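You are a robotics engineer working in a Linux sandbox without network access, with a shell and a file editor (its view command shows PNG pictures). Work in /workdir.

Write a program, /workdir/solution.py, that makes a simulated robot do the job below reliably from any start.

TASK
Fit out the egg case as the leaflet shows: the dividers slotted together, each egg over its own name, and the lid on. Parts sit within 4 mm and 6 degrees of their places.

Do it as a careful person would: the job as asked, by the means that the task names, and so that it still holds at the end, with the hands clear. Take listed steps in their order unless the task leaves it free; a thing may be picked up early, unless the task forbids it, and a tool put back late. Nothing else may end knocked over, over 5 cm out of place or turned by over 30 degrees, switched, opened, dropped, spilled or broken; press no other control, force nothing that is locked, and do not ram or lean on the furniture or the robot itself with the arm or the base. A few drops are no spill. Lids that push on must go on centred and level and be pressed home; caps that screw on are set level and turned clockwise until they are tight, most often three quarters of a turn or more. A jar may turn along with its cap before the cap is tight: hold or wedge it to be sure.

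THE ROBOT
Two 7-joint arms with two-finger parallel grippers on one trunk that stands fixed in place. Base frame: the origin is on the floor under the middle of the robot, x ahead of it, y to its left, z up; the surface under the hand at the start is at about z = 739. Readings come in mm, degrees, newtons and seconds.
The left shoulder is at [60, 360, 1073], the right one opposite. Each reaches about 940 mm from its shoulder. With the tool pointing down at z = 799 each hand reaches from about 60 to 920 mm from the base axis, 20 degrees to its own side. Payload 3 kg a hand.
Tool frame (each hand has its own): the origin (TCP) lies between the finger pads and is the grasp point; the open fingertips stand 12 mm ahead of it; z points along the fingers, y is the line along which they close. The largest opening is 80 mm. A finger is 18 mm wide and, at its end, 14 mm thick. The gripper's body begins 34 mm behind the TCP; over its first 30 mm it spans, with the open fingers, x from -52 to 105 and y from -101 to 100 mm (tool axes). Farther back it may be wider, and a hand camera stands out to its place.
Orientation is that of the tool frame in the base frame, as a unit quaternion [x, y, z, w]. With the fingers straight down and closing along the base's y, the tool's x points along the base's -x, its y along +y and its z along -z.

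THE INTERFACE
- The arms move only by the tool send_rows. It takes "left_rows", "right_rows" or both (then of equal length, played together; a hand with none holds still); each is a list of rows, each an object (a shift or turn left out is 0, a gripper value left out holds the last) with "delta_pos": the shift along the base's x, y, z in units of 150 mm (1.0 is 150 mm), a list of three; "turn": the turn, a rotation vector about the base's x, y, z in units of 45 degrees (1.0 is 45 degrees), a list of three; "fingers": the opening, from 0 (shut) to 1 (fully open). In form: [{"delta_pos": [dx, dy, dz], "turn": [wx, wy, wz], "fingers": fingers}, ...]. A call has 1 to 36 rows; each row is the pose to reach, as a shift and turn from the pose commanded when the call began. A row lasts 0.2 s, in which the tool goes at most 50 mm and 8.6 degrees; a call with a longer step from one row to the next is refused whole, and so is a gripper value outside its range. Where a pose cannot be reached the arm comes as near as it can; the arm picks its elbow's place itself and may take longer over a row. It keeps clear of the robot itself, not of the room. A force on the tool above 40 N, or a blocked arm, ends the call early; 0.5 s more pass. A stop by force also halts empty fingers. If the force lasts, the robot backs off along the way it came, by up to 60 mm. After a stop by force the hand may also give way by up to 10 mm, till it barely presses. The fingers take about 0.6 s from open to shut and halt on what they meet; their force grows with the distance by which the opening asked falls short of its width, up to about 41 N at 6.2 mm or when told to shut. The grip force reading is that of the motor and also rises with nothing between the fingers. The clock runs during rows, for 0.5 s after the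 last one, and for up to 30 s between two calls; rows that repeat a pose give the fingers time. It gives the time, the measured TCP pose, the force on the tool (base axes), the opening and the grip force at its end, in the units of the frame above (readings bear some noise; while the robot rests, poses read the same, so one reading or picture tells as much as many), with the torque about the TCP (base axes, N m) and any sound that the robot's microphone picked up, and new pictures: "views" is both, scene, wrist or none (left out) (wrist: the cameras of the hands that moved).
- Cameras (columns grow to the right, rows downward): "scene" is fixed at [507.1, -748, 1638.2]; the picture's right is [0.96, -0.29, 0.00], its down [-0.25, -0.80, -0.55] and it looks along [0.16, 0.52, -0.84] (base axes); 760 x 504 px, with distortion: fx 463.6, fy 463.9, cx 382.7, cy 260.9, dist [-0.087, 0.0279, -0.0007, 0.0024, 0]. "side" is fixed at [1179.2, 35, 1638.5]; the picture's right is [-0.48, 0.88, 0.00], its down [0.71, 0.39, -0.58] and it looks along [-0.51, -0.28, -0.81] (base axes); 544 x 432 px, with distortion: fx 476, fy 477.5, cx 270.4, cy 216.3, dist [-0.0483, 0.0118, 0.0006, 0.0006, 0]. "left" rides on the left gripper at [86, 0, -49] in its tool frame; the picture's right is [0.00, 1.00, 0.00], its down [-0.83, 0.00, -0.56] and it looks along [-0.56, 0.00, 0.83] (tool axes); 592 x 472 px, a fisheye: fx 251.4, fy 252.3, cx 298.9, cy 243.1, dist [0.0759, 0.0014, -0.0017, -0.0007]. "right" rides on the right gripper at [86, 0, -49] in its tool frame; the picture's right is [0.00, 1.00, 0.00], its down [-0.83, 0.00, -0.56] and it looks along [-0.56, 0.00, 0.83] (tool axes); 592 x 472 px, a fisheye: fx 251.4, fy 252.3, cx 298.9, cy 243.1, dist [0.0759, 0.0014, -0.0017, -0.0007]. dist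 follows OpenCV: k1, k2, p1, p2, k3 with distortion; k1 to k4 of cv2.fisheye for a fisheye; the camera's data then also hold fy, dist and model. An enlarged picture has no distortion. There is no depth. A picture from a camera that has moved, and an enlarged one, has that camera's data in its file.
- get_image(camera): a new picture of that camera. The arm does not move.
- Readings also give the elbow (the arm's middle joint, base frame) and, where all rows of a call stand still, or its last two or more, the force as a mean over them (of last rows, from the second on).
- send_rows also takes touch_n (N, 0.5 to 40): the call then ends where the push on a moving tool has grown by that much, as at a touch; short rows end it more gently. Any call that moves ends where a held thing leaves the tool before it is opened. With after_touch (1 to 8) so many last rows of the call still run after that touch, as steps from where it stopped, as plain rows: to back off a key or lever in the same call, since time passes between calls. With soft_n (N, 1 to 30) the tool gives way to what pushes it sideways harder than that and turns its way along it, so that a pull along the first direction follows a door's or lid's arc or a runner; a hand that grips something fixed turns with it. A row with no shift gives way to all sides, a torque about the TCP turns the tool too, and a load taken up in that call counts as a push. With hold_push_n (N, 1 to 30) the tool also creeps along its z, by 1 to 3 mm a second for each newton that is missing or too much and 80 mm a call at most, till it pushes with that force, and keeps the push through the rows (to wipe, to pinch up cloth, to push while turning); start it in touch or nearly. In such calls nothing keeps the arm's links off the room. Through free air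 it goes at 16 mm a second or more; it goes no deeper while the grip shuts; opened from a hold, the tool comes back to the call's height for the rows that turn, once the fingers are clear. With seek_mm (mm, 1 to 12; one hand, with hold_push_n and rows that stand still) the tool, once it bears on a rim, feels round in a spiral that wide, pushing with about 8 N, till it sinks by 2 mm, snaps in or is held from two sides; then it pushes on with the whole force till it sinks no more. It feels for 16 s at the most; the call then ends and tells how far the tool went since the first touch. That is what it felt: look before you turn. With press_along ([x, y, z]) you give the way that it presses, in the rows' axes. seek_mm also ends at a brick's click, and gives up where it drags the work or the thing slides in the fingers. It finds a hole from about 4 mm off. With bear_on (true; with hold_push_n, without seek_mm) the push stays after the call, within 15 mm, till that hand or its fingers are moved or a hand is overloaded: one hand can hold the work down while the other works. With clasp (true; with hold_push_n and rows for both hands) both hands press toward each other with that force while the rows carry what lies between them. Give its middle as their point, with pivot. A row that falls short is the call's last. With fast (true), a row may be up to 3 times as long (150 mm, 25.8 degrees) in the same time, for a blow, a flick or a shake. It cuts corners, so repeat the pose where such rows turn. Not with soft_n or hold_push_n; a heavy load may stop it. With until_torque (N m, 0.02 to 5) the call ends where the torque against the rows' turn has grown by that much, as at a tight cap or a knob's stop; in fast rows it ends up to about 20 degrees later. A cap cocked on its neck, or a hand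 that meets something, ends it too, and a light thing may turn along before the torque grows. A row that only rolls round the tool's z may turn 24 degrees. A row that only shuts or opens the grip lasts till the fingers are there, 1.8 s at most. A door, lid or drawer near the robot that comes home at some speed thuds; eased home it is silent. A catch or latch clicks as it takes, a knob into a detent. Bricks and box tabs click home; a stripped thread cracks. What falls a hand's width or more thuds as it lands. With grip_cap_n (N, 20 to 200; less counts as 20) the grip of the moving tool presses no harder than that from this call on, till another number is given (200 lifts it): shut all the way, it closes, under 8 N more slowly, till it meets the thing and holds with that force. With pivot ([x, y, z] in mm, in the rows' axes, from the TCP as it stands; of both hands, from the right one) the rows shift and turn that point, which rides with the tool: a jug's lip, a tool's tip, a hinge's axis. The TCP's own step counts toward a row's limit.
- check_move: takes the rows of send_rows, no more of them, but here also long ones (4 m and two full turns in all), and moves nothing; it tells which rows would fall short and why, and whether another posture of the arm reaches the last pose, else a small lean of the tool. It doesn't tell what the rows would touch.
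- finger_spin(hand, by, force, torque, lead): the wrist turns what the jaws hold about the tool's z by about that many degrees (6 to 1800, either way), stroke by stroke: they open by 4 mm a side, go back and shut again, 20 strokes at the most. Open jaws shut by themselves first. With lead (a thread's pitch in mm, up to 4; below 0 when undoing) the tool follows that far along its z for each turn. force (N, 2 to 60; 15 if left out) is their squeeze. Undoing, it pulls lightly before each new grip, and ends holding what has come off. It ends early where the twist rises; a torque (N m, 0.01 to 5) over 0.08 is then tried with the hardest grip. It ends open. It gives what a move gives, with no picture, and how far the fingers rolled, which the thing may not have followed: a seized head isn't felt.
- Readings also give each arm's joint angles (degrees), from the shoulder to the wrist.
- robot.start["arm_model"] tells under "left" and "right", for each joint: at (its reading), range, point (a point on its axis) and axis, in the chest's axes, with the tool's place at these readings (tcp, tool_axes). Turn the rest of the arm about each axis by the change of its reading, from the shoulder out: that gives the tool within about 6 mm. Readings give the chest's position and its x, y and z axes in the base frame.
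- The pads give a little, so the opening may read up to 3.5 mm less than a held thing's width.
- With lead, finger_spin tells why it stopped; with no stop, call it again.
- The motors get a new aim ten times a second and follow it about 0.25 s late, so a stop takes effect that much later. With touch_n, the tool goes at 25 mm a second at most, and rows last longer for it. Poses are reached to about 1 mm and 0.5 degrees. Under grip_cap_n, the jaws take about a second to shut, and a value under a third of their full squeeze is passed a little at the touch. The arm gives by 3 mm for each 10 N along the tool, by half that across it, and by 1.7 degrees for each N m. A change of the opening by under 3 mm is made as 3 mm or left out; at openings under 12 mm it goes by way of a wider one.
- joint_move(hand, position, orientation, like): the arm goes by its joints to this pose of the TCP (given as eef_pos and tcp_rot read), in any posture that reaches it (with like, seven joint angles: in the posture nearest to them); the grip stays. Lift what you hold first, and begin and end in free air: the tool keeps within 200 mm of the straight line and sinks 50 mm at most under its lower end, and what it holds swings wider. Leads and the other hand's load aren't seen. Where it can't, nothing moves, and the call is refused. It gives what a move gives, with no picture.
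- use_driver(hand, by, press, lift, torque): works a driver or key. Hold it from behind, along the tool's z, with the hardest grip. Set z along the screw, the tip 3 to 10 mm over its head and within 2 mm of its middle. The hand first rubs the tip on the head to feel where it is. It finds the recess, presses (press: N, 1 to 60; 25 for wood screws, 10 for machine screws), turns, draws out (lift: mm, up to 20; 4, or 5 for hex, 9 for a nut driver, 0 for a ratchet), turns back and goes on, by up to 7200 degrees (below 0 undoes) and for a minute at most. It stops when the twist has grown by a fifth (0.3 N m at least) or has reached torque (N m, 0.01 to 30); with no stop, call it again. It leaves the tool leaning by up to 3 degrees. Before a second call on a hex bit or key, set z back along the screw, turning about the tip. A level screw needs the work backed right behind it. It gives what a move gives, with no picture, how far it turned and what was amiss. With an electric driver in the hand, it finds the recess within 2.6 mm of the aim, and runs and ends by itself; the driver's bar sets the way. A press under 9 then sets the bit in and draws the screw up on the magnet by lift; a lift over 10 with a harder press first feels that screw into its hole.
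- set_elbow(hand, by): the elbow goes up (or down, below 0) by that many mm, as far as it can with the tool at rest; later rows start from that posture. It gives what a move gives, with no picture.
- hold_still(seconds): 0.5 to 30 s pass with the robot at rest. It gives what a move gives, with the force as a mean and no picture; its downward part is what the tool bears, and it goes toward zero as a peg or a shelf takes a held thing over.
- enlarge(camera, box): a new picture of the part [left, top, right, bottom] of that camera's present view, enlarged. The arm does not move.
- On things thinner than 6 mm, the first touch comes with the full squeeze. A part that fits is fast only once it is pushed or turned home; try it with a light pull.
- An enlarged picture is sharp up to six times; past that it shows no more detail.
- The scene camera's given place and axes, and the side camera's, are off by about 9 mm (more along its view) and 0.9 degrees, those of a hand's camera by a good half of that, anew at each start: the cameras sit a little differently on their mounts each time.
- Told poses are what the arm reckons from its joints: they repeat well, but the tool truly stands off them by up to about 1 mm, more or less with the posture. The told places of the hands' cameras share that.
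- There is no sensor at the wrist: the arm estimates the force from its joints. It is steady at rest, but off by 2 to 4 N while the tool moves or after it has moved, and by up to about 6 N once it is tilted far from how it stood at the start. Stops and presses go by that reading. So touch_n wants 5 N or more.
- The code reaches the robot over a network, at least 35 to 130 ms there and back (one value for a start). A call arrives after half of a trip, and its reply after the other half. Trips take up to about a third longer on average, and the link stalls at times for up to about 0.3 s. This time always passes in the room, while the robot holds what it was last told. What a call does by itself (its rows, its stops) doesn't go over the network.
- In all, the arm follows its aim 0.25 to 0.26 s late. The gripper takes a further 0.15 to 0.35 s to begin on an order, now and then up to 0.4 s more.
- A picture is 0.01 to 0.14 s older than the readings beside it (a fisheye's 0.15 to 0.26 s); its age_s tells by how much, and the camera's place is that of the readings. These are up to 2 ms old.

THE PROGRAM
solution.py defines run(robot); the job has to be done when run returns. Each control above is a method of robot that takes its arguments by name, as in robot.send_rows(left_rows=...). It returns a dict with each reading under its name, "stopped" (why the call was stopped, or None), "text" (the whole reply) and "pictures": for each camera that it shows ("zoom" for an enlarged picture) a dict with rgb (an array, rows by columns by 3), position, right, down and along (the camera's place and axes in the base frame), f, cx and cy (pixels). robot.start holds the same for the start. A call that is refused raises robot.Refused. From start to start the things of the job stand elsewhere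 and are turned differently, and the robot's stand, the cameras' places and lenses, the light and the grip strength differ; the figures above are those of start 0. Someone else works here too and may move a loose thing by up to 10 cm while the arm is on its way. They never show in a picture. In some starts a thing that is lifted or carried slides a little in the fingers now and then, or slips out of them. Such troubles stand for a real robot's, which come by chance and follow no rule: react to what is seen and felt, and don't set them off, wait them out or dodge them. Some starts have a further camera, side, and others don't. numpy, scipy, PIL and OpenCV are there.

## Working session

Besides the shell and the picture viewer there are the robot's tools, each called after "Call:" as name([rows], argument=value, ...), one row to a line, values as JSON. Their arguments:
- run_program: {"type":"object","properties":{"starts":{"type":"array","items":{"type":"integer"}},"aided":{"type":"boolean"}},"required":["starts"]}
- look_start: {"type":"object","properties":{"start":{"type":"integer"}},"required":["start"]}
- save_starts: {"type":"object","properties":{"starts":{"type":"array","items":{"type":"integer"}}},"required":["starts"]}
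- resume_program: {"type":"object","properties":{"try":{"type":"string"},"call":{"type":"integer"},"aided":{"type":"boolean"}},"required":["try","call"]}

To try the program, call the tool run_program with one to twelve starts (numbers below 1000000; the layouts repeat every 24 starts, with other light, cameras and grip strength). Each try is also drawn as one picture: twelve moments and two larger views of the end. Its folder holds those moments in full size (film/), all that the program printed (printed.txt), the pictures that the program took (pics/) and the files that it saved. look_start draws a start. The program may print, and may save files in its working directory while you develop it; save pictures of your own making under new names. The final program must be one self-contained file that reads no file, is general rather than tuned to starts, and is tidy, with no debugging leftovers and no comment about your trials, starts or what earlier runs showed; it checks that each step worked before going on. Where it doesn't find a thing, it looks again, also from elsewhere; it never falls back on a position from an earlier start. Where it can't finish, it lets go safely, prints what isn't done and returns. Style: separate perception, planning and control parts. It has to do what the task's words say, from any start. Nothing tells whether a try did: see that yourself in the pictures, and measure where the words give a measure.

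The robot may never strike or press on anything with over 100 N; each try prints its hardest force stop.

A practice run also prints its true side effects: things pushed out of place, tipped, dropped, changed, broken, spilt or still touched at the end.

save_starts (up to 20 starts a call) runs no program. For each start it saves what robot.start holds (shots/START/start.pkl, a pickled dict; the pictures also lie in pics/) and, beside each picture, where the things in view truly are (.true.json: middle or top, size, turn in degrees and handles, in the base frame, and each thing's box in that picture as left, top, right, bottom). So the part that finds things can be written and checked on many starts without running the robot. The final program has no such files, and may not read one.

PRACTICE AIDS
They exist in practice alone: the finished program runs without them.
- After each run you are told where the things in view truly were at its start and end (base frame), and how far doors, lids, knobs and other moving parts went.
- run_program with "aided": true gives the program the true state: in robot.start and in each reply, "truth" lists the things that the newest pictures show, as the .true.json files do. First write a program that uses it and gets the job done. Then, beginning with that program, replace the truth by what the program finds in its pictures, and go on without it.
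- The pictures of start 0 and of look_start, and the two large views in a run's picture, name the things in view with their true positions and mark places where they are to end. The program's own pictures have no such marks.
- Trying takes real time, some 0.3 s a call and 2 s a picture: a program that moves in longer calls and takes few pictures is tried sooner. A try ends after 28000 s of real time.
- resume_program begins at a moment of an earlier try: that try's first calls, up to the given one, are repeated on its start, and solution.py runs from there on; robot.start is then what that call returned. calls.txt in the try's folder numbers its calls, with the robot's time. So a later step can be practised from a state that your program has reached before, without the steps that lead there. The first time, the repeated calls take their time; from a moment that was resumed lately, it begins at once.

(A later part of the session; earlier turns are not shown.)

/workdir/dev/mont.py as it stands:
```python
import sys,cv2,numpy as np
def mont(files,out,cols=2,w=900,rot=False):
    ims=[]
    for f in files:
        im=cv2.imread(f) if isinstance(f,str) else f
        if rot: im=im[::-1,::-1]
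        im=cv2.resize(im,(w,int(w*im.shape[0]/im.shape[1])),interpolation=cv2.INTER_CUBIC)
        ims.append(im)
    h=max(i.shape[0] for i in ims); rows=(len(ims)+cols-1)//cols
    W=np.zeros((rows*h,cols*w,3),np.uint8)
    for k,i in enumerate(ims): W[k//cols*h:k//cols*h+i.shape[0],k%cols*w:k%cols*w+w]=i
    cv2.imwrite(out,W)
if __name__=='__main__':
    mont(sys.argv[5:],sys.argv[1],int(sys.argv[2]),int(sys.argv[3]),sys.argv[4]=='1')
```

```bash
cd /workdir && cat src/60_arm.py src/65_pilot.py src/70_scout.py
```

```text
# =============================================================================
# Control: one arm with its fingers and its camera
# =============================================================================

ROW_TIME, ROW_SHIFT, ROW_TURN, CALL_ROWS = 0.2, 46.0, 7.5, 36
FULL_OPENING, PAD_GIVE = 80.0, 1.3


class Setback(Exception):
    """A step did not work out. The job may look again and have another go."""


class Arm:
    def __init__(self, robot, side):
        self.robot, self.side = robot, side
        self.reach = Reach(robot.start, side)
        self.mount = frame((86, 0, -49))
        self.mount[:3, :3] = CAMERA_AXES
        self.load, self.hold = None, None  # the thing in the fingers and its pose there
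        self.note(robot.start)

    def note(self, reply):
        self.pose = frame(reply[self.side + "_eef_pos"])
        self.pose[:3, :3] = Rotation.from_quat(reply[self.side + "_tcp_rot"]).as_matrix()
        self.opening = reply[self.side + "_width"]
        self.force = np.array(reply[self.side + "_ft_force"])
        self.stopped = reply["stopped"]

    def send(self, rows, **options):
        try:
            self.note(self.robot.send_rows(**{self.side + "_rows": rows}, **options))
        except self.robot.Refused as refusal:
            raise Setback(f"the {self.side} arm refused a move: {refusal}") from refusal

    def play(self, poses, opening=None, **options):
        """Go through the poses, one a row, in as few calls as may be, or until stopped."""
        poses, start = list(poses), self.pose
        while poses:
            rows, turn = [], np.zeros(3)
            while poses and len(rows) < CALL_ROWS and length(turn) < 130:
                last = poses.pop(0)
                shift, turn = step_between(start, last)
                rows.append({"delta_pos": (shift / 150).tolist(), "turn": (turn / 45).tolist()})
                if opening is not None:
                    rows[-1]["fingers"] = opening / FULL_OPENING
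            self.send(rows, **options)
            if self.stopped:
                return
            start = last

    def way(self, start, end, row_shift=ROW_SHIFT, eased=True):
        """Poses for the rows of a straight move that keeps the wrist within its range."""
        first, last = (np.r_[pose[:3, 3], self.reach.yaw(pose), lean_of(pose)]
                       for pose in (start, end))
        change = last - first
        rows = max(length(change[:3]) / row_shift,
                   (length(change[3:]) + 0.4 * length(change[4:])) / ROW_TURN)
        speeds = np.ones(max(1, int(np.ceil(rows))))
        if eased:
            speeds = np.convolve(speeds, (1, 1, 1))
        stations = first + np.cumsum(speeds)[:, None] / speeds.sum() * change
        return [tool_pose(station[:3], station[3], station[4:]) for station in stations]

    def move(self, *stations, opening=None, row_shift=ROW_SHIFT):
        """Move through free air by way of the stations and come to rest at the last."""
        poses = []
        for start, end in zip((self.pose, *stations), stations):
            poses += self.way(start, end, row_shift)
        self.play(poses + [poses[-1]] * 2, opening)
        shift, turn = step_between(self.pose, stations[-1])
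        if self.stopped or length(shift) > 8 or length(turn) > 4:
            raise Setback(f"the {self.side} hand did not get through: {self.stopped}")

    def feel(self, end, force=6.0, speed=15.0):
        """Move slowly toward a pose. Tells whether something was touched on the way."""
        poses = self.way(self.pose, end, speed * ROW_TIME, eased=False)
        self.play(poses + poses[-1:], touch_n=force)
        return bool(self.stopped)

    def set_fingers(self, opening, **options):
        self.send([{"fingers": min(opening / FULL_OPENING, 1.0)}], **options)

    def look(self, points=None):
        """A view from the hand's camera, enlarged round the points if there are any."""
        if points is None:
            picture = self.robot.get_image(camera=self.side)["pictures"][self.side]
            self.lens = Lens(picture)
        else:
            pixels = self.lens.project(apply(inverse(self.pose @ self.mount), points))
            low = np.clip(pixels.min(axis=0) - 8, (60, 10), self.lens.size - (120, 120))
            high = np.clip(pixels.max(axis=0) + 8, low + 50, self.lens.size - (60, 60))
            box = [int(value) for value in (*low, *high)]
            picture = self.robot.enlarge(camera=self.side, box=box)["pictures"]["zoom"]
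        # The camera's axes are told more finely than the tool's.
        self.pose[:3, :3] = told_camera_pose(picture)[:3, :3] @ CAMERA_AXES.T
        tool = self.pose.copy()
        return View(picture, tool @ self.mount, tool,
                    [(hand_shape(round(self.opening)).in_view, tool)])

# =============================================================================
# Control: getting about over the table
# =============================================================================

SIDES = {"left": 1, "right": -1}


class Pilot:
    """Moves one hand at a time, clear of the things and of the other arm."""

    def __init__(self, arms, bench):
        self.arms, self.bench = arms, bench

    def travel(self, arm, target, opening=None):
        """Rise as far as the things on the way demand, cross over and come down."""
        points = hand_shape(round(max(opening or 0, arm.opening))).wireframe
        if arm.load:
            points = np.vstack([points, apply(arm.hold, arm.load.shape.wireframe)])
        obstacles = self.bench.others(arm.load)
        way = arm.way(arm.pose, target, 12.0, eased=False)
        level = max(pose[2, 3] + overlap(apply(pose, points), obstacles, 8.0) for pose in way) + 3
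        rise, over = (shifted(pose, max(0.0, level - pose[2, 3]) * Z)
                      for pose in (arm.pose, target))
        stations = [station for station, last in ((rise, arm.pose), (over, target))
                    if station[2, 3] > last[2, 3]]
        arm.move(*stations, target, opening=opening)

    def park(self, arm):
        rest = tool_pose(arm.reach.shoulder + (390, 120 * SIDES[arm.side], -70))
        if length(rest[:3, 3] - arm.pose[:3, 3]) > 20:
            self.travel(arm, rest)

    def use(self, side):
        """One arm, after the other has made way."""
        for arm in self.arms.values():
            if arm.side != side:
                self.park(arm)
        return self.arms[side]

    def above(self, arm, point, height, turn=0.0):
        """A pose within easy reach from which the hand's camera sees a point."""
        pose = tool_pose(point + height * Z, arm.reach.bearing(frame(point)) + turn)
        pose = shifted(pose, -30 * pose[:3, 0])
        back = unit((arm.reach.shoulder - pose[:3, 3]) * (1, 1, 0))
        poses = [shifted(pose, way * back) for way in range(0, 600, 5)]
        return next((each for each in poses if arm.reach.slack(each) > 25), poses[-1])

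# =============================================================================
# Control: taking the cameras to where they see, and keeping the bench up to date
# =============================================================================

TOLD_TABLE = 739.0  # about; only to begin the search with
LOOKOUTS = ((600, -110, 0), (540, 40, -20), (620, -190, 25))  # from the left shoulder: x, y, yaw
GOOD_FIT = 0.5


class Scout:
    def __init__(self, pilot, bench):
        self.pilot, self.arms, self.bench = pilot, list(pilot.arms.values()), bench
        self.dots = None

    def nearest_arm(self, pose):
        return min(self.arms, key=lambda arm: length(arm.pose[:2, 3] - pose[:2, 3]))

    def overviews(self):
        """Pairs of views from above, each pair from another place."""
        for x, y, yaw in LOOKOUTS:
            for arm in sorted(self.arms, key=lambda arm: SIDES[arm.side] * arm.pose[1, 3]):
                sign = SIDES[arm.side]
                lookout = tool_pose(arm.reach.shoulder + (x, sign * y, -60), sign * yaw)
                self.pilot.travel(arm, lookout, None if arm.load else FULL_OPENING)
            yield [arm.look() for arm in self.arms]

    def survey(self):
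        """Find the table's height, how the cameras sit and where everything stands."""
        bench = self.bench
        for views in self.overviews():
            fits = [fit_pose(CASE, pose, [view], (9, 9, 8, 0, 0, 2)) for view in views
                    for pose in likely_poses(CASE, [PlanView([view], TOLD_TABLE)], 2)]
            case, quality = max(fits, key=lambda fit: fit[1])
            if quality > GOOD_FIT and self.calibrate(case):
                break
        else:
            raise Setback("the case was not found")
        for views in self.overviews():
            plans = [PlanView([view], bench.table) for view in views]
            for thing in (bench.case, bench.lid):
                self.search(thing, plans)
            self.search_rack(plans)
            self.search_eggs(plans)
            self.search_leaflet(views)
            if all(thing.pose is not None for thing in bench.things):
                break
        bench.outline = np.vstack([apply(pose, shape.corners) for shape, pose in bench.others()])

    def calibrate(self, case):
        tables = []
        for side in SIDES:
            arm, views = self.pilot.use(side), []
            for turn in (80, 25, -40):
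                self.pilot.travel(arm, self.pilot.above(arm, case[:3, 3], 160, -SIDES[side] * turn),
                                  FULL_OPENING)
                views.append(arm.look(apply(case, 1.1 * CASE.corners)))
            self.pilot.park(arm)
            arm.set_fingers(64.0)
            pads = arm.look(apply(arm.pose, block((-14, 14), (-54, 54), (-14, 20))))
            mount, case, quality = fit_mount(arm.mount, pads, arm.opening, views[::-1], case)
            dbg('mount', side, p6(mount @ inverse(arm.mount)), p6(case), quality)
            if quality < 0.6:
                return False
            arm.mount, self.dots = mount, dot_tints(views[0], case)
            tables.append(case[2, 3])
        self.bench.table, self.bench.case.pose = np.mean(tables), case
        return True

    def inspect(self, thing, guess, arm=None, doubt=4.0):
        """Look closely for an upright thing near a guess; note its pose if it is there."""
        shape, others = thing.shape, self.bench.others(thing)
        view = (arm or self.nearest_arm(guess)).look(apply(guess, shape.corners))
        turn = np.degrees(doubt / shape.radius)
        pose, quality = fit_pose(shape, guess, [view], (doubt, doubt, 0.5, 0, 0, turn), others)
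        dbg('inspect', thing.name, p6(inverse(guess) @ pose), round(quality, 2))
        if quality > GOOD_FIT:
            self.bench.update(thing, pose)
        return quality > GOOD_FIT

    def measure(self, arm, thing):
        """Whether a thing still stands where it did; if so, note exactly where."""
        foot = self.bench.table + (RACK_TOP if thing.home is self.bench.rack else 0)
        return self.inspect(thing, levelled(thing.pose, foot), arm, doubt=2.5)

    def search(self, thing, plans, arm=None):
        """Find a thing, at its last place or elsewhere in the plans."""
        if thing.pose is not None and self.measure(arm, thing):
            return True
        if thing.is_egg:
            return self.search_egg(thing, plans, arm)
        return any(self.inspect(thing, pose, arm) for pose in likely_poses(thing.shape, plans, 3))

    def search_rack(self, plans):
        rack = self.bench.rack
        for pose in likely_poses(RACK, plans, 3) if rack.pose is None else ():
            for guess in (pose, pose @ frame(turn=180 * Z)):
                first = self.bench.dividers[0]
                if self.inspect(first, guess @ frame((0, RACK_SLOTS[0], RACK_TOP))):
                    rack.pose = first.pose @ frame((0, -RACK_SLOTS[0], -RACK_TOP))
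                    for divider, y in zip(self.bench.dividers, RACK_SLOTS):
                        divider.pose, divider.home = rack.pose @ frame((0, y, RACK_TOP)), rack
                    return

    def egg_sightings(self, plans, count, known, arm=None):
        """Close views of what look like eggs, away from the known things: (view, pose, tint)."""
        shape = EGGS["nightjar"]  # of middling size
        for place in likely_poses(shape, plans, count):
            if overlap(place[None, :3, 3], known, 5.0) < 0:
                view = (arm or self.nearest_arm(place)).look(apply(place, 1.3 * shape.corners))
                pose, quality = fit_egg(shape, place, view, known)
                dbg('egg?', p6(pose), round(quality, 2), egg_tint(view, pose))
                if quality > 0.35:
                    yield view, pose, egg_tint(view, pose)

    def search_eggs(self, plans):
        """Find the eggs and tell which is which by the coloured dots at the names."""
        eggs = self.bench.eggs
        if all(egg.pose is not None for egg in eggs):
            return
        known = self.bench.others(*eggs)
        seen = list(itertools.islice(self.egg_sightings(plans, 16, known), len(eggs)))
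        tints = np.array([each[2] for each in seen]).reshape(-1, 3)
        for dot, found in zip(*linear_sum_assignment(length(self.dots[:, None] - tints) ** 2)):
            egg, (view, place, egg.tint) = eggs[dot], seen[found]
            pose, quality = fit_egg(egg.shape, place, view, known)
            dbg('egg', egg.name, p6(pose), round(quality, 2), egg.tint - self.dots[dot])
            egg.pose = pose if quality > GOOD_FIT else None

    def search_egg(self, egg, plans, arm):
        known = self.bench.others(egg)
        for view, place, colour in self.egg_sightings(plans, 12, known, arm):
            if min(self.bench.eggs, key=lambda each: length(each.tint - colour)) is egg:
                pose, quality = fit_egg(egg.shape, place, view, known)
                if quality > GOOD_FIT:
                    egg.pose = pose
                    return True
        return False

    def search_leaflet(self, views):
        bench = self.bench
        known = bench.others(bench.leaflet)
        fits = [fit_pose(LEAFLET, pose, views, (10, 6, 0, 0, 0, 2), known)
                for pose in likely_poses(LEAFLET, [PlanView(views, bench.table)], 20)
                if pose[0, 3] > bench.case.pose[0, 3]
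                and overlap(apply(pose, LEAFLET.wireframe), known, 0.0) < 0]
        pose, quality = max(fits, key=lambda fit: fit[1], default=(None, 0))
        dbg('leaflet', pose is not None and p6(pose), round(quality, 2))
        if quality > GOOD_FIT:
            bench.leaflet.pose = pose

    def find_again(self, arm, thing):
        """Look for a thing from above its last place, then from further off."""
        self.pilot.travel(arm, self.pilot.above(arm, thing.pose[:3, 3], 190),
                          None if arm.load else FULL_OPENING)
        if self.search(thing, [PlanView([arm.look()], self.bench.table)], arm):
            return
        for views in self.overviews():
            if self.search(thing, [PlanView([view], self.bench.table) for view in views]):
                return
        raise Setback(f"the {thing.name} was not found again")

    def sight(self, arm):
        """See how the load lies in the fingers and where the case stands beneath it."""
        case, load = self.bench.case, arm.load
        load.pose = arm.pose @ arm.hold
        view = arm.look(apply(load.pose, load.shape.corners))
        spread = (2, 0.6, 2, 3, 5, 3) if load.is_egg else (2, 0.3, 2, 0.3, 2, 0.3)
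        pose, quality = fit_pose(load.shape, view.tool @ arm.hold, [view], spread,
                                 self.bench.others(load), axes=view.tool)
        dbg('hold', load.name, p6(inverse(view.tool) @ pose @ inverse(arm.hold)), round(quality, 2))
        if quality > 0.4:
            load.pose, arm.hold = pose, inverse(view.tool) @ pose
        return self.measure(arm, case)

    def check(self, arm, part):
        """Whether a part that was let go in the case sits at its place."""
        bench = self.bench
        self.measure(arm, bench.case)
        view = arm.look(apply(part.pose, part.shape.corners))
        turn = np.degrees(2 / part.shape.radius)
        part.pose, quality = fit_pose(part.shape, part.pose, [view], (2, 2, 1.5, turn / 2, turn / 2, turn),
                                      bench.others(part))
        dbg('check', part.name, p6(inverse(bench.case.pose @ part.seats[0]) @ part.pose), round(quality, 2))
        shift, turn = bench.misfit(part)
        return quality > 0.4 and shift < 3.3 and turn < 5
```

```bash
cd /workdir && cat src/75_handling.py src/90_job.py dev/debug.py dev/lib.py
```

```text
# =============================================================================
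# Control: taking, carrying and fitting things
# =============================================================================

class Handler:
    def __init__(self, pilot, scout, bench):
        self.pilot, self.scout, self.bench = pilot, scout, bench

    def take(self, thing, move):
        """Grip a thing, after a last look at it from just above."""
        arm, grasp = self.pilot.use(move.side), move.grasp
        planned = thing.pose @ grasp.tool
        self.pilot.travel(arm, shifted(planned, 40 * way_in(planned)), grasp.width + APPROACH_GAP)
        if not self.scout.measure(arm, thing):
            self.scout.find_again(arm, thing)
            raise Setback(f"the {thing.name} was not where it had been")
        tool = thing.pose @ grasp.tool
        arm.move(shifted(tool, 26 * way_in(tool)))
        if arm.feel(shifted(tool, 3 * way_in(tool)), speed=25) or arm.feel(tool):
            raise Setback(f"the hand met something on its way to the {thing.name}")
        dbg('grasp err', *step_between(tool, arm.pose))
        arm.set_fingers(0.0)
        if not -4 < arm.opening - grasp.width < 2 or arm.opening < 0.4:
            raise Setback(f"the fingers did not get hold of the {thing.name}")
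        arm.load, arm.hold = thing, inverse(arm.pose) @ thing.pose
        arm.hold[1, 3] = inverse(grasp.tool)[1, 3]  # the pads centre it
        return arm

    def lift(self, arm, height):
        width = arm.opening
        arm.load.home = None
        arm.move(shifted(arm.pose, height * Z), row_shift=12)
        if arm.opening < width - 1.5:
            raise Setback(f"the {arm.load.name} slipped out of the fingers")

    def let_go(self, arm, gap):
        """Open the fingers a little and draw them off upward."""
        if arm.load:
            self.bench.update(arm.load, arm.pose @ arm.hold)
        arm.load = None
        arm.set_fingers(arm.opening + PAD_GIVE + gap)
        arm.move(shifted(arm.pose, 45 * way_in(arm.pose)), row_shift=12)

    def slide_case(self, move):
        arm = self.take(self.bench.case, move)
        arm.move(levelled(move.goal, self.bench.case.pose[2, 3]) @ inverse(arm.hold), row_shift=8)
        self.let_go(arm, APPROACH_GAP)
        if not self.scout.measure(arm, self.bench.case):
            self.scout.find_again(arm, self.bench.case)

    def relay(self, part, move):
        arm = self.take(part, move)
        self.lift(arm, 15)
        tool = move.goal @ inverse(arm.hold)
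        self.pilot.travel(arm, shifted(tool, 15 * Z))
        arm.feel(shifted(tool, -1 * Z))
        self.let_go(arm, APPROACH_GAP - 2)
        if not self.scout.measure(arm, part):
            self.scout.find_again(arm, part)

    def aim(self, arm, seat, height):
        return shifted(self.bench.case.pose @ seat @ inverse(arm.hold), height * Z)

    def line_up(self, arm, seat, height, tolerance):
        """Bring the load straight over its seat, by eye."""
        for _ in range(4):
            if not self.scout.sight(arm):
                self.scout.find_again(arm, self.bench.case)
                self.pilot.travel(arm, self.aim(arm, seat, height))
                continue
            aim = self.aim(arm, seat, height)
            corners = apply(arm.hold, arm.load.shape.corners)
            miss = length((apply(aim, corners) - apply(arm.pose, corners))[:, :2]).max()
            dbg('miss', round(miss, 2), *step_between(aim, arm.pose))
            if miss < tolerance:
                return
            arm.move(aim)

    def fit(self, part, move):
        arm = self.take(part, move)
        self.lift(arm, 15)
        seat = levelled(move.goal, part.seats[0][2, 3])
        if part.is_egg:
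            self.lay_egg(arm, seat)
        else:
            stages = {LONG_DIVIDER: (54, 29), SHORT_DIVIDER: (54, 28), LID: (30, 11)}[part.shape]
            self.insert(arm, seat, stages)
        part.pose, part.home = self.bench.case.pose @ seat, self.bench.case
        if not self.scout.check(arm, part):
            print('not seated?', part.name)

    def lay_egg(self, arm, seat):
        self.pilot.travel(arm, self.aim(arm, seat, 58))
        self.line_up(arm, seat, 58, 3.0)
        fall = hand_overlap(self.aim(arm, seat, 0), arm.opening + PAD_GIVE + RELEASE_GAP,
                            self.bench.others(*self.bench.eggs), 0.8)
        dbg('fall', fall)
        arm.move(self.aim(arm, seat, 50))
        for height in (fall + 4, fall):
            if arm.feel(self.aim(arm, seat, max(height, 0)), speed=25):
                break
        dbg('release err', *step_between(self.aim(arm, seat, fall), arm.pose))
        self.let_go(arm, RELEASE_GAP)

    def insert(self, arm, seat, stages):
        self.pilot.travel(arm, self.aim(arm, seat, stages[0]))
        for height, lower in zip(stages, (*stages[1:], -3)):
            self.line_up(arm, seat, height, 0.35)
            touched = arm.feel(shifted(arm.pose, (lower - height) * Z), speed=10)
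            left = arm.pose[2, 3] - self.aim(arm, seat, 0)[2, 3]
            dbg('lowered', touched, round(left, 2), *step_between(self.aim(arm, seat, left), arm.pose))
            if touched and left > 1.5:
                arm.send([{}] * 3, hold_push_n=12, seek_mm=3, press_along=[0, 0, -1])
                dbg(SPY.last['text'][:600], arm.pose[2, 3] - self.aim(arm, seat, 0)[2, 3])
        arm.send([{}] * 8, hold_push_n=26, press_along=[0, 0, -1])
        dbg('pressed', arm.pose[2, 3] - self.aim(arm, seat, 0)[2, 3])
        self.let_go(arm, APPROACH_GAP - 2)

# =============================================================================
# The job
# =============================================================================

class Job:
    def __init__(self, robot):
        self.bench = Bench()
        self.arms = {side: Arm(robot, side) for side in SIDES}
        self.planner = Planner(self.bench, {side: arm.reach for side, arm in self.arms.items()})
        self.pilot = Pilot(self.arms, self.bench)
        self.scout = Scout(self.pilot, self.bench)
        self.handler = Handler(self.pilot, self.scout, self.bench)

    def advance(self, part):
        """Do the next thing that brings a part nearer to its place."""
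        waiting = self.bench.parts[self.bench.parts.index(part):]
        if move := self.planner.case_shift(waiting, only_if_needed=part is not self.bench.parts[0]):
            dbg('== shift', move.side, p6(move.goal))
            self.handler.slide_case(move)
        elif move := self.planner.fitting(part, part.pose):
            dbg('== fit', part.name, move.side, p6(move.grasp.tool @ DOWN))
            self.handler.fit(part, move)
        elif move := self.planner.relay(part):
            dbg('== relay', part.name, move.side, p6(move.grasp.tool @ DOWN), p6(move.goal))
            self.handler.relay(part, move)
        else:
            raise Setback(f"no hand can bring the {part.name} to its place")

    def run(self):
        self.scout.survey()
        for part in self.bench.parts:
            for _ in range(4):
                try:
                    self.advance(part)
                except Setback as setback:
                    print(setback)
                    dbg('SETBACK', setback)
                    for arm in self.arms.values():
                        if arm.load or arm.pose[2, 3] < self.bench.table + 60:
                            self.handler.let_go(arm, APPROACH_GAP)
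                if part.home is self.bench.case:
                    break


def run(robot):
    Job(robot).run()

# ---- development wrapper (never part of the final file) ----
import pickle as _pk, time as _time
np.set_printoptions(precision=2, suppress=True, linewidth=200)
_LOG = open('log.txt', 'w'); _T0 = _time.time()
def dbg(*a): print(*a, file=_LOG, flush=True)
def p6(T): return np.r_[T[:3, 3], turn_of(T)]
class _Spy:
    def __init__(s, robot):
        s.r = robot; s.start = robot.start; s.Refused = robot.Refused; s.n = 0; s.last = robot.start; s.truth = robot.start.get('truth')
        global SPY; SPY = s
    def __getattr__(s, name):
        f = getattr(s.r, name)
        def call(**kw):
            r = f(**kw); s.n += 1
            if r.get('truth'): s.truth = r['truth']
            if name in ('get_image', 'enlarge'):
                p = dict(list(r['pictures'].values())[0]); rgb = p.pop('rgb')
                cv2.imwrite(f'v{s.n:04d}.jpg', rgb[..., ::-1], [cv2.IMWRITE_JPEG_QUALITY, 97, cv2.IMWRITE_JPEG_SAMPLING_FACTOR, cv2.IMWRITE_JPEG_SAMPLING_FACTOR_444])
                with open('views.pkl', 'ab') as o:
                    _pk.dump(dict(n=s.n, pic=p, cam=kw['camera'], box=kw.get('box'), truth=r.get('truth'), state=_state(), last={k: v for k, v in s.last.items() if k not in ('pictures', 'truth', 'text', 'arm_model')}), o)
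                dbg(f'#{s.n}', name, kw)
            elif 'clock' in r:
                s.last = r
                for h in ('left', 'right'):
                    if h + '_rows' in kw or kw.get('hand') == h:
                        extra = [l for l in r['text'].split('\n') if 'sound' in l or 'heard' in l or 'short' in l]
                        dbg(f'#{s.n}', r['clock'], h[0], len(kw.get(h + '_rows', ())), {k: v for k, v in kw.items() if 'rows' not in k} or '', r[h + '_eef_pos'], 'F', r[h + '_ft_force'], 'w', r[h + '_width'], 'q', [int(v) for v in r[h + '_joint angles']], (r['stopped'] or '')[:130], *extra)
            return r
        return call
def _state():
    j = JOB
    return dict(mount={h: a.mount for h, a in j.arms.items()}, hold={h: (a.load.name, a.hold) for h, a in j.arms.items() if a.load}, table=j.bench.table, outline=j.bench.outline, dots=j.scout.dots,
                things={t.name: (t.pose, t.home and t.home.name, t.tint) for t in j.bench.things})
_init = Job.__init__
def _spy_init(self, robot):
    global JOB; JOB = self
    _init(self, robot)
Job.__init__ = _spy_init
_run = run
def run(robot):
    _run(_Spy(robot)); print('real', round(_time.time() - _T0))
import glob,pickle,sys
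for _f in sorted(glob.glob('/workdir/src/[0-8]*.py')): exec(compile(open(_f).read(),_f,'exec'))
np.set_printoptions(precision=2,suppress=True,linewidth=200)
from mont import mont
def load(f): return pickle.load(open(f,'rb'))
def p6(T): return np.r_[T[:3,3],turn_of(T)]
def draw(view,items,screens=(),im=None):
    if im is None: im=np.ascontiguousarray(view.image[...,::-1].astype(np.uint8))
    for shape,pose in items:
        e=shape.edges(apply(inverse(pose),view.pose[:3,3])); P=apply(pose,e[:,:3])
        if not isinstance(shape,HandShape): P=P[view.sees(P,screens)]
        for u in view.project(P): cv2.circle(im,tuple(int(round(v*16)) for v in u),16,(0,255,0),-1,cv2.LINE_AA,4)
    return im
TOLD={'left':(85.65,.5,-48.4),'right':(84.7,1,-47.7)}
def told_mount(h):
    M=frame(TOLD[h]); M[:3,:3]=CAMERA_AXES; return M
def hview(d,mount=None,h=None):
    h=h or d['cam']; M=told_mount(h); tool=told_camera_pose(d['pic'])@inverse(M)
    w=d['last'][h+'_width']
    return View(d['pic'],tool@(M if mount is None else mount),tool,[(hand_shape(round(w)).in_view,tool)])
def views(run):
    out=[]
    with open(f'/workdir/runs/{run}/views.pkl','rb') as f:
        while True:
            try: d=pickle.load(f)
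            except EOFError: break
            d['file']=f'/workdir/runs/{run}/v{d["n"]:04d}.jpg'; out.append(d)
    return out
def nominal():
    M=frame((86,0,-49)); M[:3,:3]=CAMERA_AXES; return M
def mkview(d,mount=None):
    p=dict(d['pic']); p['rgb']=cv2.imread(d['file'])[...,::-1]; h=d['cam']
    tool=frame(d['last'][h+'_eef_pos']); tool[:3,:3]=told_camera_pose(p)[:3,:3]@CAMERA_AXES.T
    if mount is None: mount=d['state']['mount'][h] if d.get('state') else nominal()
    return View(p,tool@mount,tool,[(hand_shape(round(d['last'][h+'_width'])).in_view,tool)])
def tpose(t): return frame((*t['centre'][:2],t['foot_top_z'][0]),t['yaw']*Z)
```

```bash
cd /workdir && cut -c1-230 runs/008_start5/log.txt | sed -n 1,175p
```

```text
#1 2.2 r 8  [660.0, -250.2, 1012.8] F [0.2, 0.4, -0.1] w 80.1 q [5, 13, 5, 109, -1, 57, 11] 
#2 4.6 l 9  [660.2, 250.2, 1012.2] F [-1.6, -0.1, -0.3] w 80.1 q [4, 13, 6, 109, -1, 56, 11] 
#3 get_image {'camera': 'left'}
#4 get_image {'camera': 'right'}
#5 10.1 r 11  [449.9, -480.0, 1003.1] F [0.2, -0.4, 0.2] w 80.1 q [-8, -19, -8, 149, -3, 49, -14] 
#6 14.4 l 19  [731.3, -30.3, 912.7] F [-1.3, 1.4, 0.9] w 80.1 q [17, 55, 22, 59, -20, 68, -70] 
#7 enlarge {'camera': 'left', 'box': [156, 10, 507, 335]}
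#8 17.5 l 12  [740.4, -17.6, 913.5] F [-1.4, -0.1, -0.3] w 80.1 q [20, 54, 14, 58, -12, 67, -19] 
#9 enlarge {'camera': 'left', 'box': [231, 54, 493, 363]}
#10 20.9 l 13  [755.2, 8.6, 912.4] F [-0.5, 0.5, -0.1] w 80.1 q [24, 54, 3, 58, -3, 67, 39] 
#11 enlarge {'camera': 'left', 'box': [73, 107, 418, 328]}
#12 25.0 l 17  [450.2, 479.8, 1002.7] F [0.8, 0.1, -0.2] w 80.1 q [-4, -19, -13, 149, -5, 49, -12] 
#13 26.0 l 1  [450.2, 479.8, 1002.8] F [0.7, 0.0, -0.2] w 64.1 q [-4, -19, -13, 149, -5, 49, -12] 
#14 enlarge {'camera': 'left', 'box': [128, 284, 469, 405]}
mount left [ 3.87 -2.79 -2.42 -0.64  0.32 -0.43] [781.89 -35.   747.75   0.     0.   -66.55] 0.8330290865727897
#15 31.6 r 18  [756.5, -14.6, 907.4] F [-0.1, -1.0, 1.5] w 80.1 q [18, 54, 12, 59, -11, 66, -73] 
#16 enlarge {'camera': 'right', 'box': [110, 10, 379, 330]}
#17 34.6 r 12  [765.4, -29.0, 908.1] F [1.3, -0.7, 0.5] w 80.1 q [22, 54, 4, 58, -3, 67, -23] 
#18 enlarge {'camera': 'right', 'box': [101, 62, 465, 337]}
#19 37.9 r 13  [778.5, -56.7, 907.5] F [0.2, -0.5, -0.7] w 80.1 q [26, 55, -5, 57, 5, 67, 36] 
#20 enlarge {'camera': 'right', 'box': [148, 13, 516, 343]}
#21 42.0 r 16  [450.0, -480.4, 1002.5] F [0.2, -0.5, 0.8] w 80.1 q [6, -20, -23, 149, -10, 50, -9] 
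#22 43.2 r 1  [450.1, -480.4, 1002.5] F [0.0, -0.4, 0.8] w 64.1 q [6, -20, -23, 149, -10, 50, -9] 
#23 enlarge {'camera': 'right', 'box': [128, 284, 469, 405]}
mount right [ 1.79 -7.63  6.52 -0.05  0.17  0.27] [781.52 -34.81 747.23   0.     0.   -66.62] 0.8545059819768793
#24 47.4 l 11  [660.5, 250.1, 1012.8] F [-1.6, 0.1, -1.1] w 80.1 q [9, 13, 1, 109, 0, 56, 10] 
#25 50.2 r 11  [660.1, -249.3, 1013.6] F [0.6, -1.1, 0.1] w 80.1 q [19, 13, -9, 109, 2, 56, 8] 
#26 get_image {'camera': 'left'}
#27 get_image {'camera': 'right'}
#28 enlarge {'camera': 'right', 'box': [356, 180, 527, 320]}
inspect case [ 0.53  1.06 -0.2   0.    0.   -0.12] 0.84
#29 enlarge {'camera': 'right', 'box': [179, 262, 329, 340]}
inspect lid [ 0.3   1.54 -0.54  0.    0.    0.37] 0.85
#30 enlarge {'camera': 'right', 'box': [173, 188, 322, 264]}
inspect long divider [ 2.76  3.45 -0.51  0.    0.   -1.9 ] 0.7
#31 enlarge {'camera': 'left', 'box': [363, 124, 424, 185]}
egg? [647.09 373.85 747.49   0.     0.   -83.94] 0.66 [-0.35  0.16  0.12]
#32 enlarge {'camera': 'left', 'box': [271, 99, 335, 163]}
egg? [619.88 255.49 747.49  -0.    -0.   -99.69] 0.54 [ 0.06 -0.08 -0.26]
#33 enlarge {'camera': 'left', 'box': [191, 187, 247, 245]}
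egg? [735.06 140.76 747.49   0.     0.     7.77] 0.59 [-0.41  0.04  0.19]
#34 enlarge {'camera': 'left', 'box': [249, 174, 307, 234]}
egg? [ 718.34  222.96  747.49   -0.     -0.   -149.88] 0.46 [-0.12  0.12 -0.08]
#35 enlarge {'camera': 'left', 'box': [182, 122, 244, 184]}
egg? [647.15 143.27 747.49   0.     0.   -51.24] 0.55 [0.23 0.21 0.08]
#36 enlarge {'camera': 'left', 'box': [278, 243, 329, 297]}
egg? [830.13 260.55 747.49   0.     0.   -40.91] 0.58 [ 0.23 -0.28 -0.32]
#37 enlarge {'camera': 'left', 'box': [350, 238, 401, 291]}
egg? [823.82 379.18 747.49  -0.    -0.   -97.64] 0.79 [-0.08 -0.07 -0.03]
#38 enlarge {'camera': 'left', 'box': [199, 232, 251, 287]}
egg? [809.53 135.02 747.49   0.     0.    59.97] 0.64 [0.1  0.11 0.12]
egg thrush egg [735.02 140.76 747.49   0.     0.    70.22] 0.74 [ 0.19  0.07 -0.05]
egg dove egg [810.15 134.69 747.49   0.     0.    60.63] 0.66 [0.09 0.09 0.01]
egg plover egg [619.91 255.53 747.49  -0.    -0.   -90.91] 0.81 [0.16 0.2  0.33]
egg rook egg [ 718.75  222.95  747.49   -0.     -0.   -109.89] 0.73 [0.25 0.18 0.12]
egg kestrel egg [830.31 260.62 747.49   0.     0.   -55.92] 0.84 [0.09 0.17 0.2 ]
egg grebe egg [647.17 143.29 747.49   0.     0.   -88.87] 0.83 [0.19 0.2  0.18]
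egg nightjar egg [823.82 379.18 747.49  -0.    -0.   -97.65] 0.79 [0.12 0.12 0.01]
egg starling egg [647.09 373.89 747.49   0.     0.   -69.48] 0.87 [0.22 0.07 0.03]
leaflet [1041.59   66.65  747.49   -0.     -0.   -103.3 ] 0.84
== shift right [638.7  -34.88 747.49  -0.    -0.   -93.75]
#39 71.6 l 11  [450.6, 480.2, 1003.3] F [-0.9, -0.8, 0.7] w 80.1 q [-4, -19, -12, 149, -5, 49, -12] 
#40 76.3 r 20  [732.8, -56.8, 839.8] F [1.3, -1.0, 0.6] w 17.4 q [17, 50, 9, 77, -9, 52, -84] 
#41 enlarge {'camera': 'right', 'box': [60, 10, 349, 406]}
inspect case [-0.28 -0.71 -0.61  0.    0.    0.06] 0.78
#42 78.1 r 5  [731.7, -56.3, 825.8] F [0.6, 0.4, 0.3] w 17.4 q [17, 51, 9, 77, -9, 52, -84] 
#43 79.9 r 6 {'touch_n': 6.0} [731.7, -57.4, 803.1] F [1.0, -0.5, 0.6] w 17.4 q [17, 53, 9, 76, -9, 50, -84] 
#44 81.1 r 3 {'touch_n': 6.0} [732.1, -56.1, 799.6] F [-1.0, -0.2, 1.4] w 17.4 q [17, 54, 9, 76, -10, 49, -83] 
grasp err [ 0.22  0.37 -0.28] [ 0.13 -0.22 -0.05]
#45 82.2 r 1  [732.0, -56.1, 799.5] F [-1.3, -0.4, 1.7] w 9.0 q [17, 54, 9, 76, -10, 49, -84] 
#46 88.2 r 23  [584.6, -31.4, 799.8] F [0.7, 0.1, 1.2] w 9.0 q [26, 35, 6, 110, -6, 33, -50] 
#47 90.1 r 1  [584.9, -31.3, 799.7] F [0.2, -0.2, 1.5] w 18.8 q [26, 35, 5, 111, -6, 33, -50] 
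#48 92.3 r 8  [583.8, -30.8, 844.8] F [0.1, 0.8, 0.2] w 18.8 q [25, 30, 6, 112, -5, 37, -50] 
#49 enlarge {'camera': 'right', 'box': [60, 10, 346, 399]}
inspect case [ 0.82  0.57 -0.37  0.    0.   -0.18] 0.81
== fit long divider right [ 26.   0.  26.   0.  -0. 180.]
#50 97.2 r 16  [757.3, -359.6, 821.2] F [0.2, -0.3, 0.7] w 11.8 q [-5, 44, 6, 90, -6, 45, -106] 
#51 enlarge {'camera': 'right', 'box': [298, 112, 348, 407]}
inspect long divider [ 0.31 -0.04 -1.32  0.    0.    0.08] 0.81
#52 99.0 r 5  [757.0, -359.4, 805.5] F [0.4, -0.9, 1.0] w 11.8 q [-5, 46, 6, 90, -6, 43, -106] 
#53 100.7 r 6 {'touch_n': 6.0} [757.2, -359.5, 783.8] F [0.2, 0.1, 0.5] w 11.8 q [-5, 48, 6, 89, -7, 41, -106] 
#54 101.9 r 3 {'touch_n': 6.0} [756.5, -359.2, 779.9] F [0.1, -0.3, 1.1] w 11.8 q [-5, 49, 6, 89, -6, 42, -106] 
grasp err [-0.41  0.3  -0.27] [ 0.13  0.19 -0.23]
#55 103.1 r 1  [756.5, -359.2, 779.8] F [0.3, -0.4, 1.0] w 3.1 q [-5, 49, 6, 89, -6, 42, -106] 
#56 105.1 r 6  [756.7, -359.2, 794.8] F [-1.4, 0.4, 0.4] w 3.1 q [-5, 47, 6, 89, -6, 43, -106] 
#57 109.1 r 17  [637.3, -62.0, 835.0] F [0.0, 0.3, 0.4] w 3.1 q [21, 35, 6, 104, -4, 40, -55] 
#58 enlarge {'camera': 'right', 'box': [299, 126, 356, 412]}
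hold long divider [-0.2   0.01 -1.88  0.    0.15  0.35] 0.74
#59 enlarge {'camera': 'right', 'box': [119, 90, 509, 412]}
inspect case [-0.24 -0.05 -0.03  0.    0.   -0.04] 0.86
miss 0.48 [-0.09 -0.31  1.8 ] [ 0.09  0.04 -0.19]
#60 111.1 r 5  [637.2, -61.8, 833.5] F [1.2, -0.1, 0.9] w 3.1 q [21, 35, 5, 104, -5, 40, -55] 
#61 enlarge {'camera': 'right', 'box': [298, 128, 361, 412]}
hold long divider [ 0.01 -0.04 -0.04 -0.04  0.06  0.05] 0.76
#62 enlarge {'camera': 'right', 'box': [119, 91, 512, 412]}
inspect case [-0.05 -0.16 -0.09  0.    0.    0.04] 0.87
miss 0.73 [-0.01 -0.18  0.4 ] [-0.44 -0.1  -0.26]
#63 113.0 r 5  [637.2, -61.6, 832.6] F [0.0, -1.1, 1.2] w 3.1 q [21, 36, 6, 104, -5, 39, -55] 
#64 enlarge {'camera': 'right', 'box': [298, 128, 361, 412]}
hold long divider [-0.01 -0.    0.03 -0.03 -0.04 -0.  ] 0.73
#65 enlarge {'camera': 'right', 'box': [115, 90, 514, 412]}
inspect case [-0.02  0.06 -0.07  0.    0.   -0.03] 0.87
miss 0.48 [-0.06  0.02 -0.55] [ 0.04  0.12 -0.24]
#66 114.9 r 5  [637.5, -61.6, 833.6] F [0.3, -1.4, 0.7] w 3.1 q [21, 35, 6, 104, -5, 40, -56] 
#67 enlarge {'camera': 'right', 'box': [298, 128, 361, 412]}
hold long divider [ 0.01  0.    0.02 -0.03 -0.06  0.  ] 0.73
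#68 enlarge {'camera': 'right', 'box': [120, 89, 514, 412]}
inspect case [ 0.05  0.34 -0.07  0.    0.   -0.01] 0.87
miss 0.75 [-0.09  0.09  0.43] [0.11 0.15 0.26]
#69 116.9 r 5  [637.5, -61.6, 833.6] F [0.1, -1.7, 0.7] w 3.1 q [21, 35, 6, 104, -5, 40, -56] 
#70 120.2 r 14 {'touch_n': 6.0} [637.3, -61.5, 807.6] F [0.8, -0.8, 1.8] w 3.1 q [22, 38, 4, 103, -4, 37, -56] 
lowered False 28.43 [-0.29  0.19  0.  ] [0.18 0.13 0.25]
#71 enlarge {'camera': 'right', 'box': [298, 128, 361, 412]}
hold long divider [ 0.73  0.04  0.34 -0.01 -1.17  0.14] 0.81
#72 enlarge {'camera': 'right', 'box': [60, 92, 532, 412]}
inspect case [-0.08 -0.34 -0.35  0.    0.    0.  ] 0.84
miss 0.74 [-0.05 -0.64 -0.63] [1.26 0.06 0.13]
#73 122.2 r 5  [637.4, -61.1, 808.6] F [0.7, -0.2, 0.2] w 3.1 q [23, 38, 3, 103, -5, 38, -55] 
#74 enlarge {'camera': 'right', 'box': [297, 126, 361, 412]}
hold long divider [-0.53 -0.08 -0.49 -0.09  1.2  -0.12] 0.79
#75 enlarge {'camera': 'right', 'box': [64, 94, 532, 412]}
inspect case [-0.15  0.13 -0.11  0.    0.    0.05] 0.84
miss 0.69 [0.   0.14 0.63] [-1.06 -0.2  -0.23]
#76 124.1 r 5  [637.3, -61.0, 808.5] F [0.3, -0.8, 0.7] w 3.1 q [23, 38, 4, 103, -4, 37, -56] 
#77 enlarge {'camera': 'right', 'box': [298, 127, 362, 412]}
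hold long divider [ 0.03 -0.02 -0.   -0.07  0.07 -0.02] 0.79
#78 enlarge {'camera': 'right', 'box': [60, 92, 532, 412]}
inspect case [ 0.   -0.01 -0.25  0.    0.   -0.01] 0.86
miss 0.81 [-0.07  0.21  0.67] [-0.37  0.17  0.3 ]
#79 125.9 r 5  [637.4, -61.3, 806.9] F [0.6, 0.5, 0.1] w 3.1 q [22, 38, 4, 103, -4, 37, -56] 
#80 enlarge {'camera': 'right', 'box': [298, 127, 361, 412]}
hold long divider [ 0.03 -0.01 -0.05 -0.03  0.04 -0.01] 0.82
#81 enlarge {'camera': 'right', 'box': [60, 93, 532, 412]}
inspect case [-0.04 -0.11 -0.38  0.    0.   -0.03] 0.83
miss 0.55 [ 0.16 -0.17 -0.75] [ 0.05  0.36 -0.16]
#82 127.8 r 5  [637.4, -61.4, 808.1] F [0.3, 0.3, 0.3] w 3.1 q [22, 38, 4, 104, -4, 36, -56] 
#83 131.9 r 17 {'touch_n': 6.0} [637.8, -61.2, 779.9] F [-1.6, -0.6, 2.0] w 3.1 q [23, 42, 4, 102, -4, 34, -55] stopped in row 17 (right hand): the force on the tool changed by as much as was asked; the commanded pose now lies on 
lowered True 1.25 [ 0.56 -0.07  0.  ] [-0.12 -0.14 -0.08]
#84 134.1 r 8 {'hold_push_n': 26, 'press_along': [0, 0, -1]} [638.0, -61.0, 779.7] F [-12.3, -6.6, 26.4] w 3.1 q [23, 42, 4, 102, -4, 34, -55] 
pressed 1.0514036482319398
#85 136.0 r 1  [638.4, -61.1, 779.1] F [-0.9, -0.2, 1.5] w 10.1 q [23, 42, 4, 102, -4, 35, -55] 
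#86 138.2 r 8  [637.4, -61.2, 813.1] F [0.4, -1.0, 0.5] w 10.1 q [22, 38, 5, 103, -4, 37, -55] 
SETBACK the right hand did not get through: None
== fit long divider right [ 26.   0.  22.   0.  -0. 180.]
#87 140.3 r 5  [638.1, -61.6, 817.9] F [0.2, -0.4, -0.2] w 13.2 q [22, 37, 5, 103, -4, 38, -55] 
#88 enlarge {'camera': 'right', 'box': [297, 109, 347, 401]}
inspect long divider [-0.07 -1.22  0.26  0.    0.    0.07] 0.6
#89 142.1 r 5  [637.7, -61.5, 796.2] F [0.6, -1.7, 0.3] w 13.2 q [23, 40, 4, 103, -5, 36, -54] 
#90 143.9 r 6 {'touch_n': 6.0} [636.8, -61.7, 771.9] F [0.2, -1.6, 0.6] w 13.2 q [22, 43, 4, 102, -5, 35, -55] 
#91 144.9 r 2 {'touch_n': 6.0} [636.4, -61.6, 769.9] F [0.0, -0.4, 0.0] w 13.2 q [23, 43, 4, 102, -5, 34, -54] 
grasp err [-0.62 -0.23  0.15] [-0.34 -0.31  0.09]
#92 146.1 r 1  [636.4, -61.6, 769.9] F [0.1, -0.8, 1.3] w 3.9 q [23, 43, 4, 102, -5, 34, -54] 
#93 147.8 r 6  [636.7, -61.2, 785.4] F [1.1, -0.3, -0.6] w 3.9 q [23, 41, 4, 103, -5, 35, -54] 
#94 150.8 r 12  [637.3, -61.6, 830.7] F [0.0, -0.3, 0.4] w 3.9 q [22, 36, 5, 104, -5, 39, -55] 
#95 enlarge {'camera': 'right', 'box': [298, 131, 361, 412]}
hold long divider [-0.96  0.47 -3.14  0.13  1.25  0.14] 0.55
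#96 enlarge {'camera': 'right', 'box': [116, 92, 518, 412]}
inspect case [-0.01 -0.53 -0.    0.    0.   -0.19] 0.84
miss 1.36 [0.26 1.19 2.21] [-1.24  0.04  0.08]
#97 152.8 r 5  [637.1, -63.2, 828.7] F [0.8, -0.4, 0.3] w 3.9 q [21, 36, 6, 104, -4, 38, -56] 
#98 enlarge {'camera': 'right', 'box': [298, 137, 371, 412]}
hold long divider [ 1.08 -0.48 -5.12  0.05 -1.18 -0.05] 0.72
#99 enlarge {'camera': 'right', 'box': [110, 91, 526, 412]}
inspect case [ 0.21 -0.18 -0.17  0.    0.    0.04] 0.87
miss 1.71 [ 0.62 -1.3   5.5 ] [1.36 0.15 0.09]
#100 154.7 r 5  [636.7, -61.6, 823.4] F [0.4, -0.5, 1.4] w 3.9 q [22, 36, 5, 104, -5, 38, -55] 
#101 enlarge {'camera': 'right', 'box': [298, 138, 374, 412]}
hold long divider [ 0.03 -0.07 -0.14 -0.03 -0.16  0.05] 0.71
#102 enlarge {'camera': 'right', 'box': [102, 91, 532, 412]}
inspect case [-0.16  0.27 -0.07  0.    0.   -0.01] 0.87
miss 0.24 [0.02 0.12 0.25] [ 0.37 -0.3   0.01]
#103 158.4 r 14 {'touch_n': 6.0} [636.1, -61.7, 798.0] F [-0.4, -0.9, 0.8] w 3.9 q [22, 39, 5, 104, -6, 36, -54] 
lowered False 28.85 [-0.58  0.02  0.  ] [ 0.4  -0.33  0.02]
#104 enlarge {'camera': 'right', 'box': [298, 137, 373, 412]}
hold long divider [-0.2   0.02 -0.04 -0.01 -0.33  0.06] 0.78
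```

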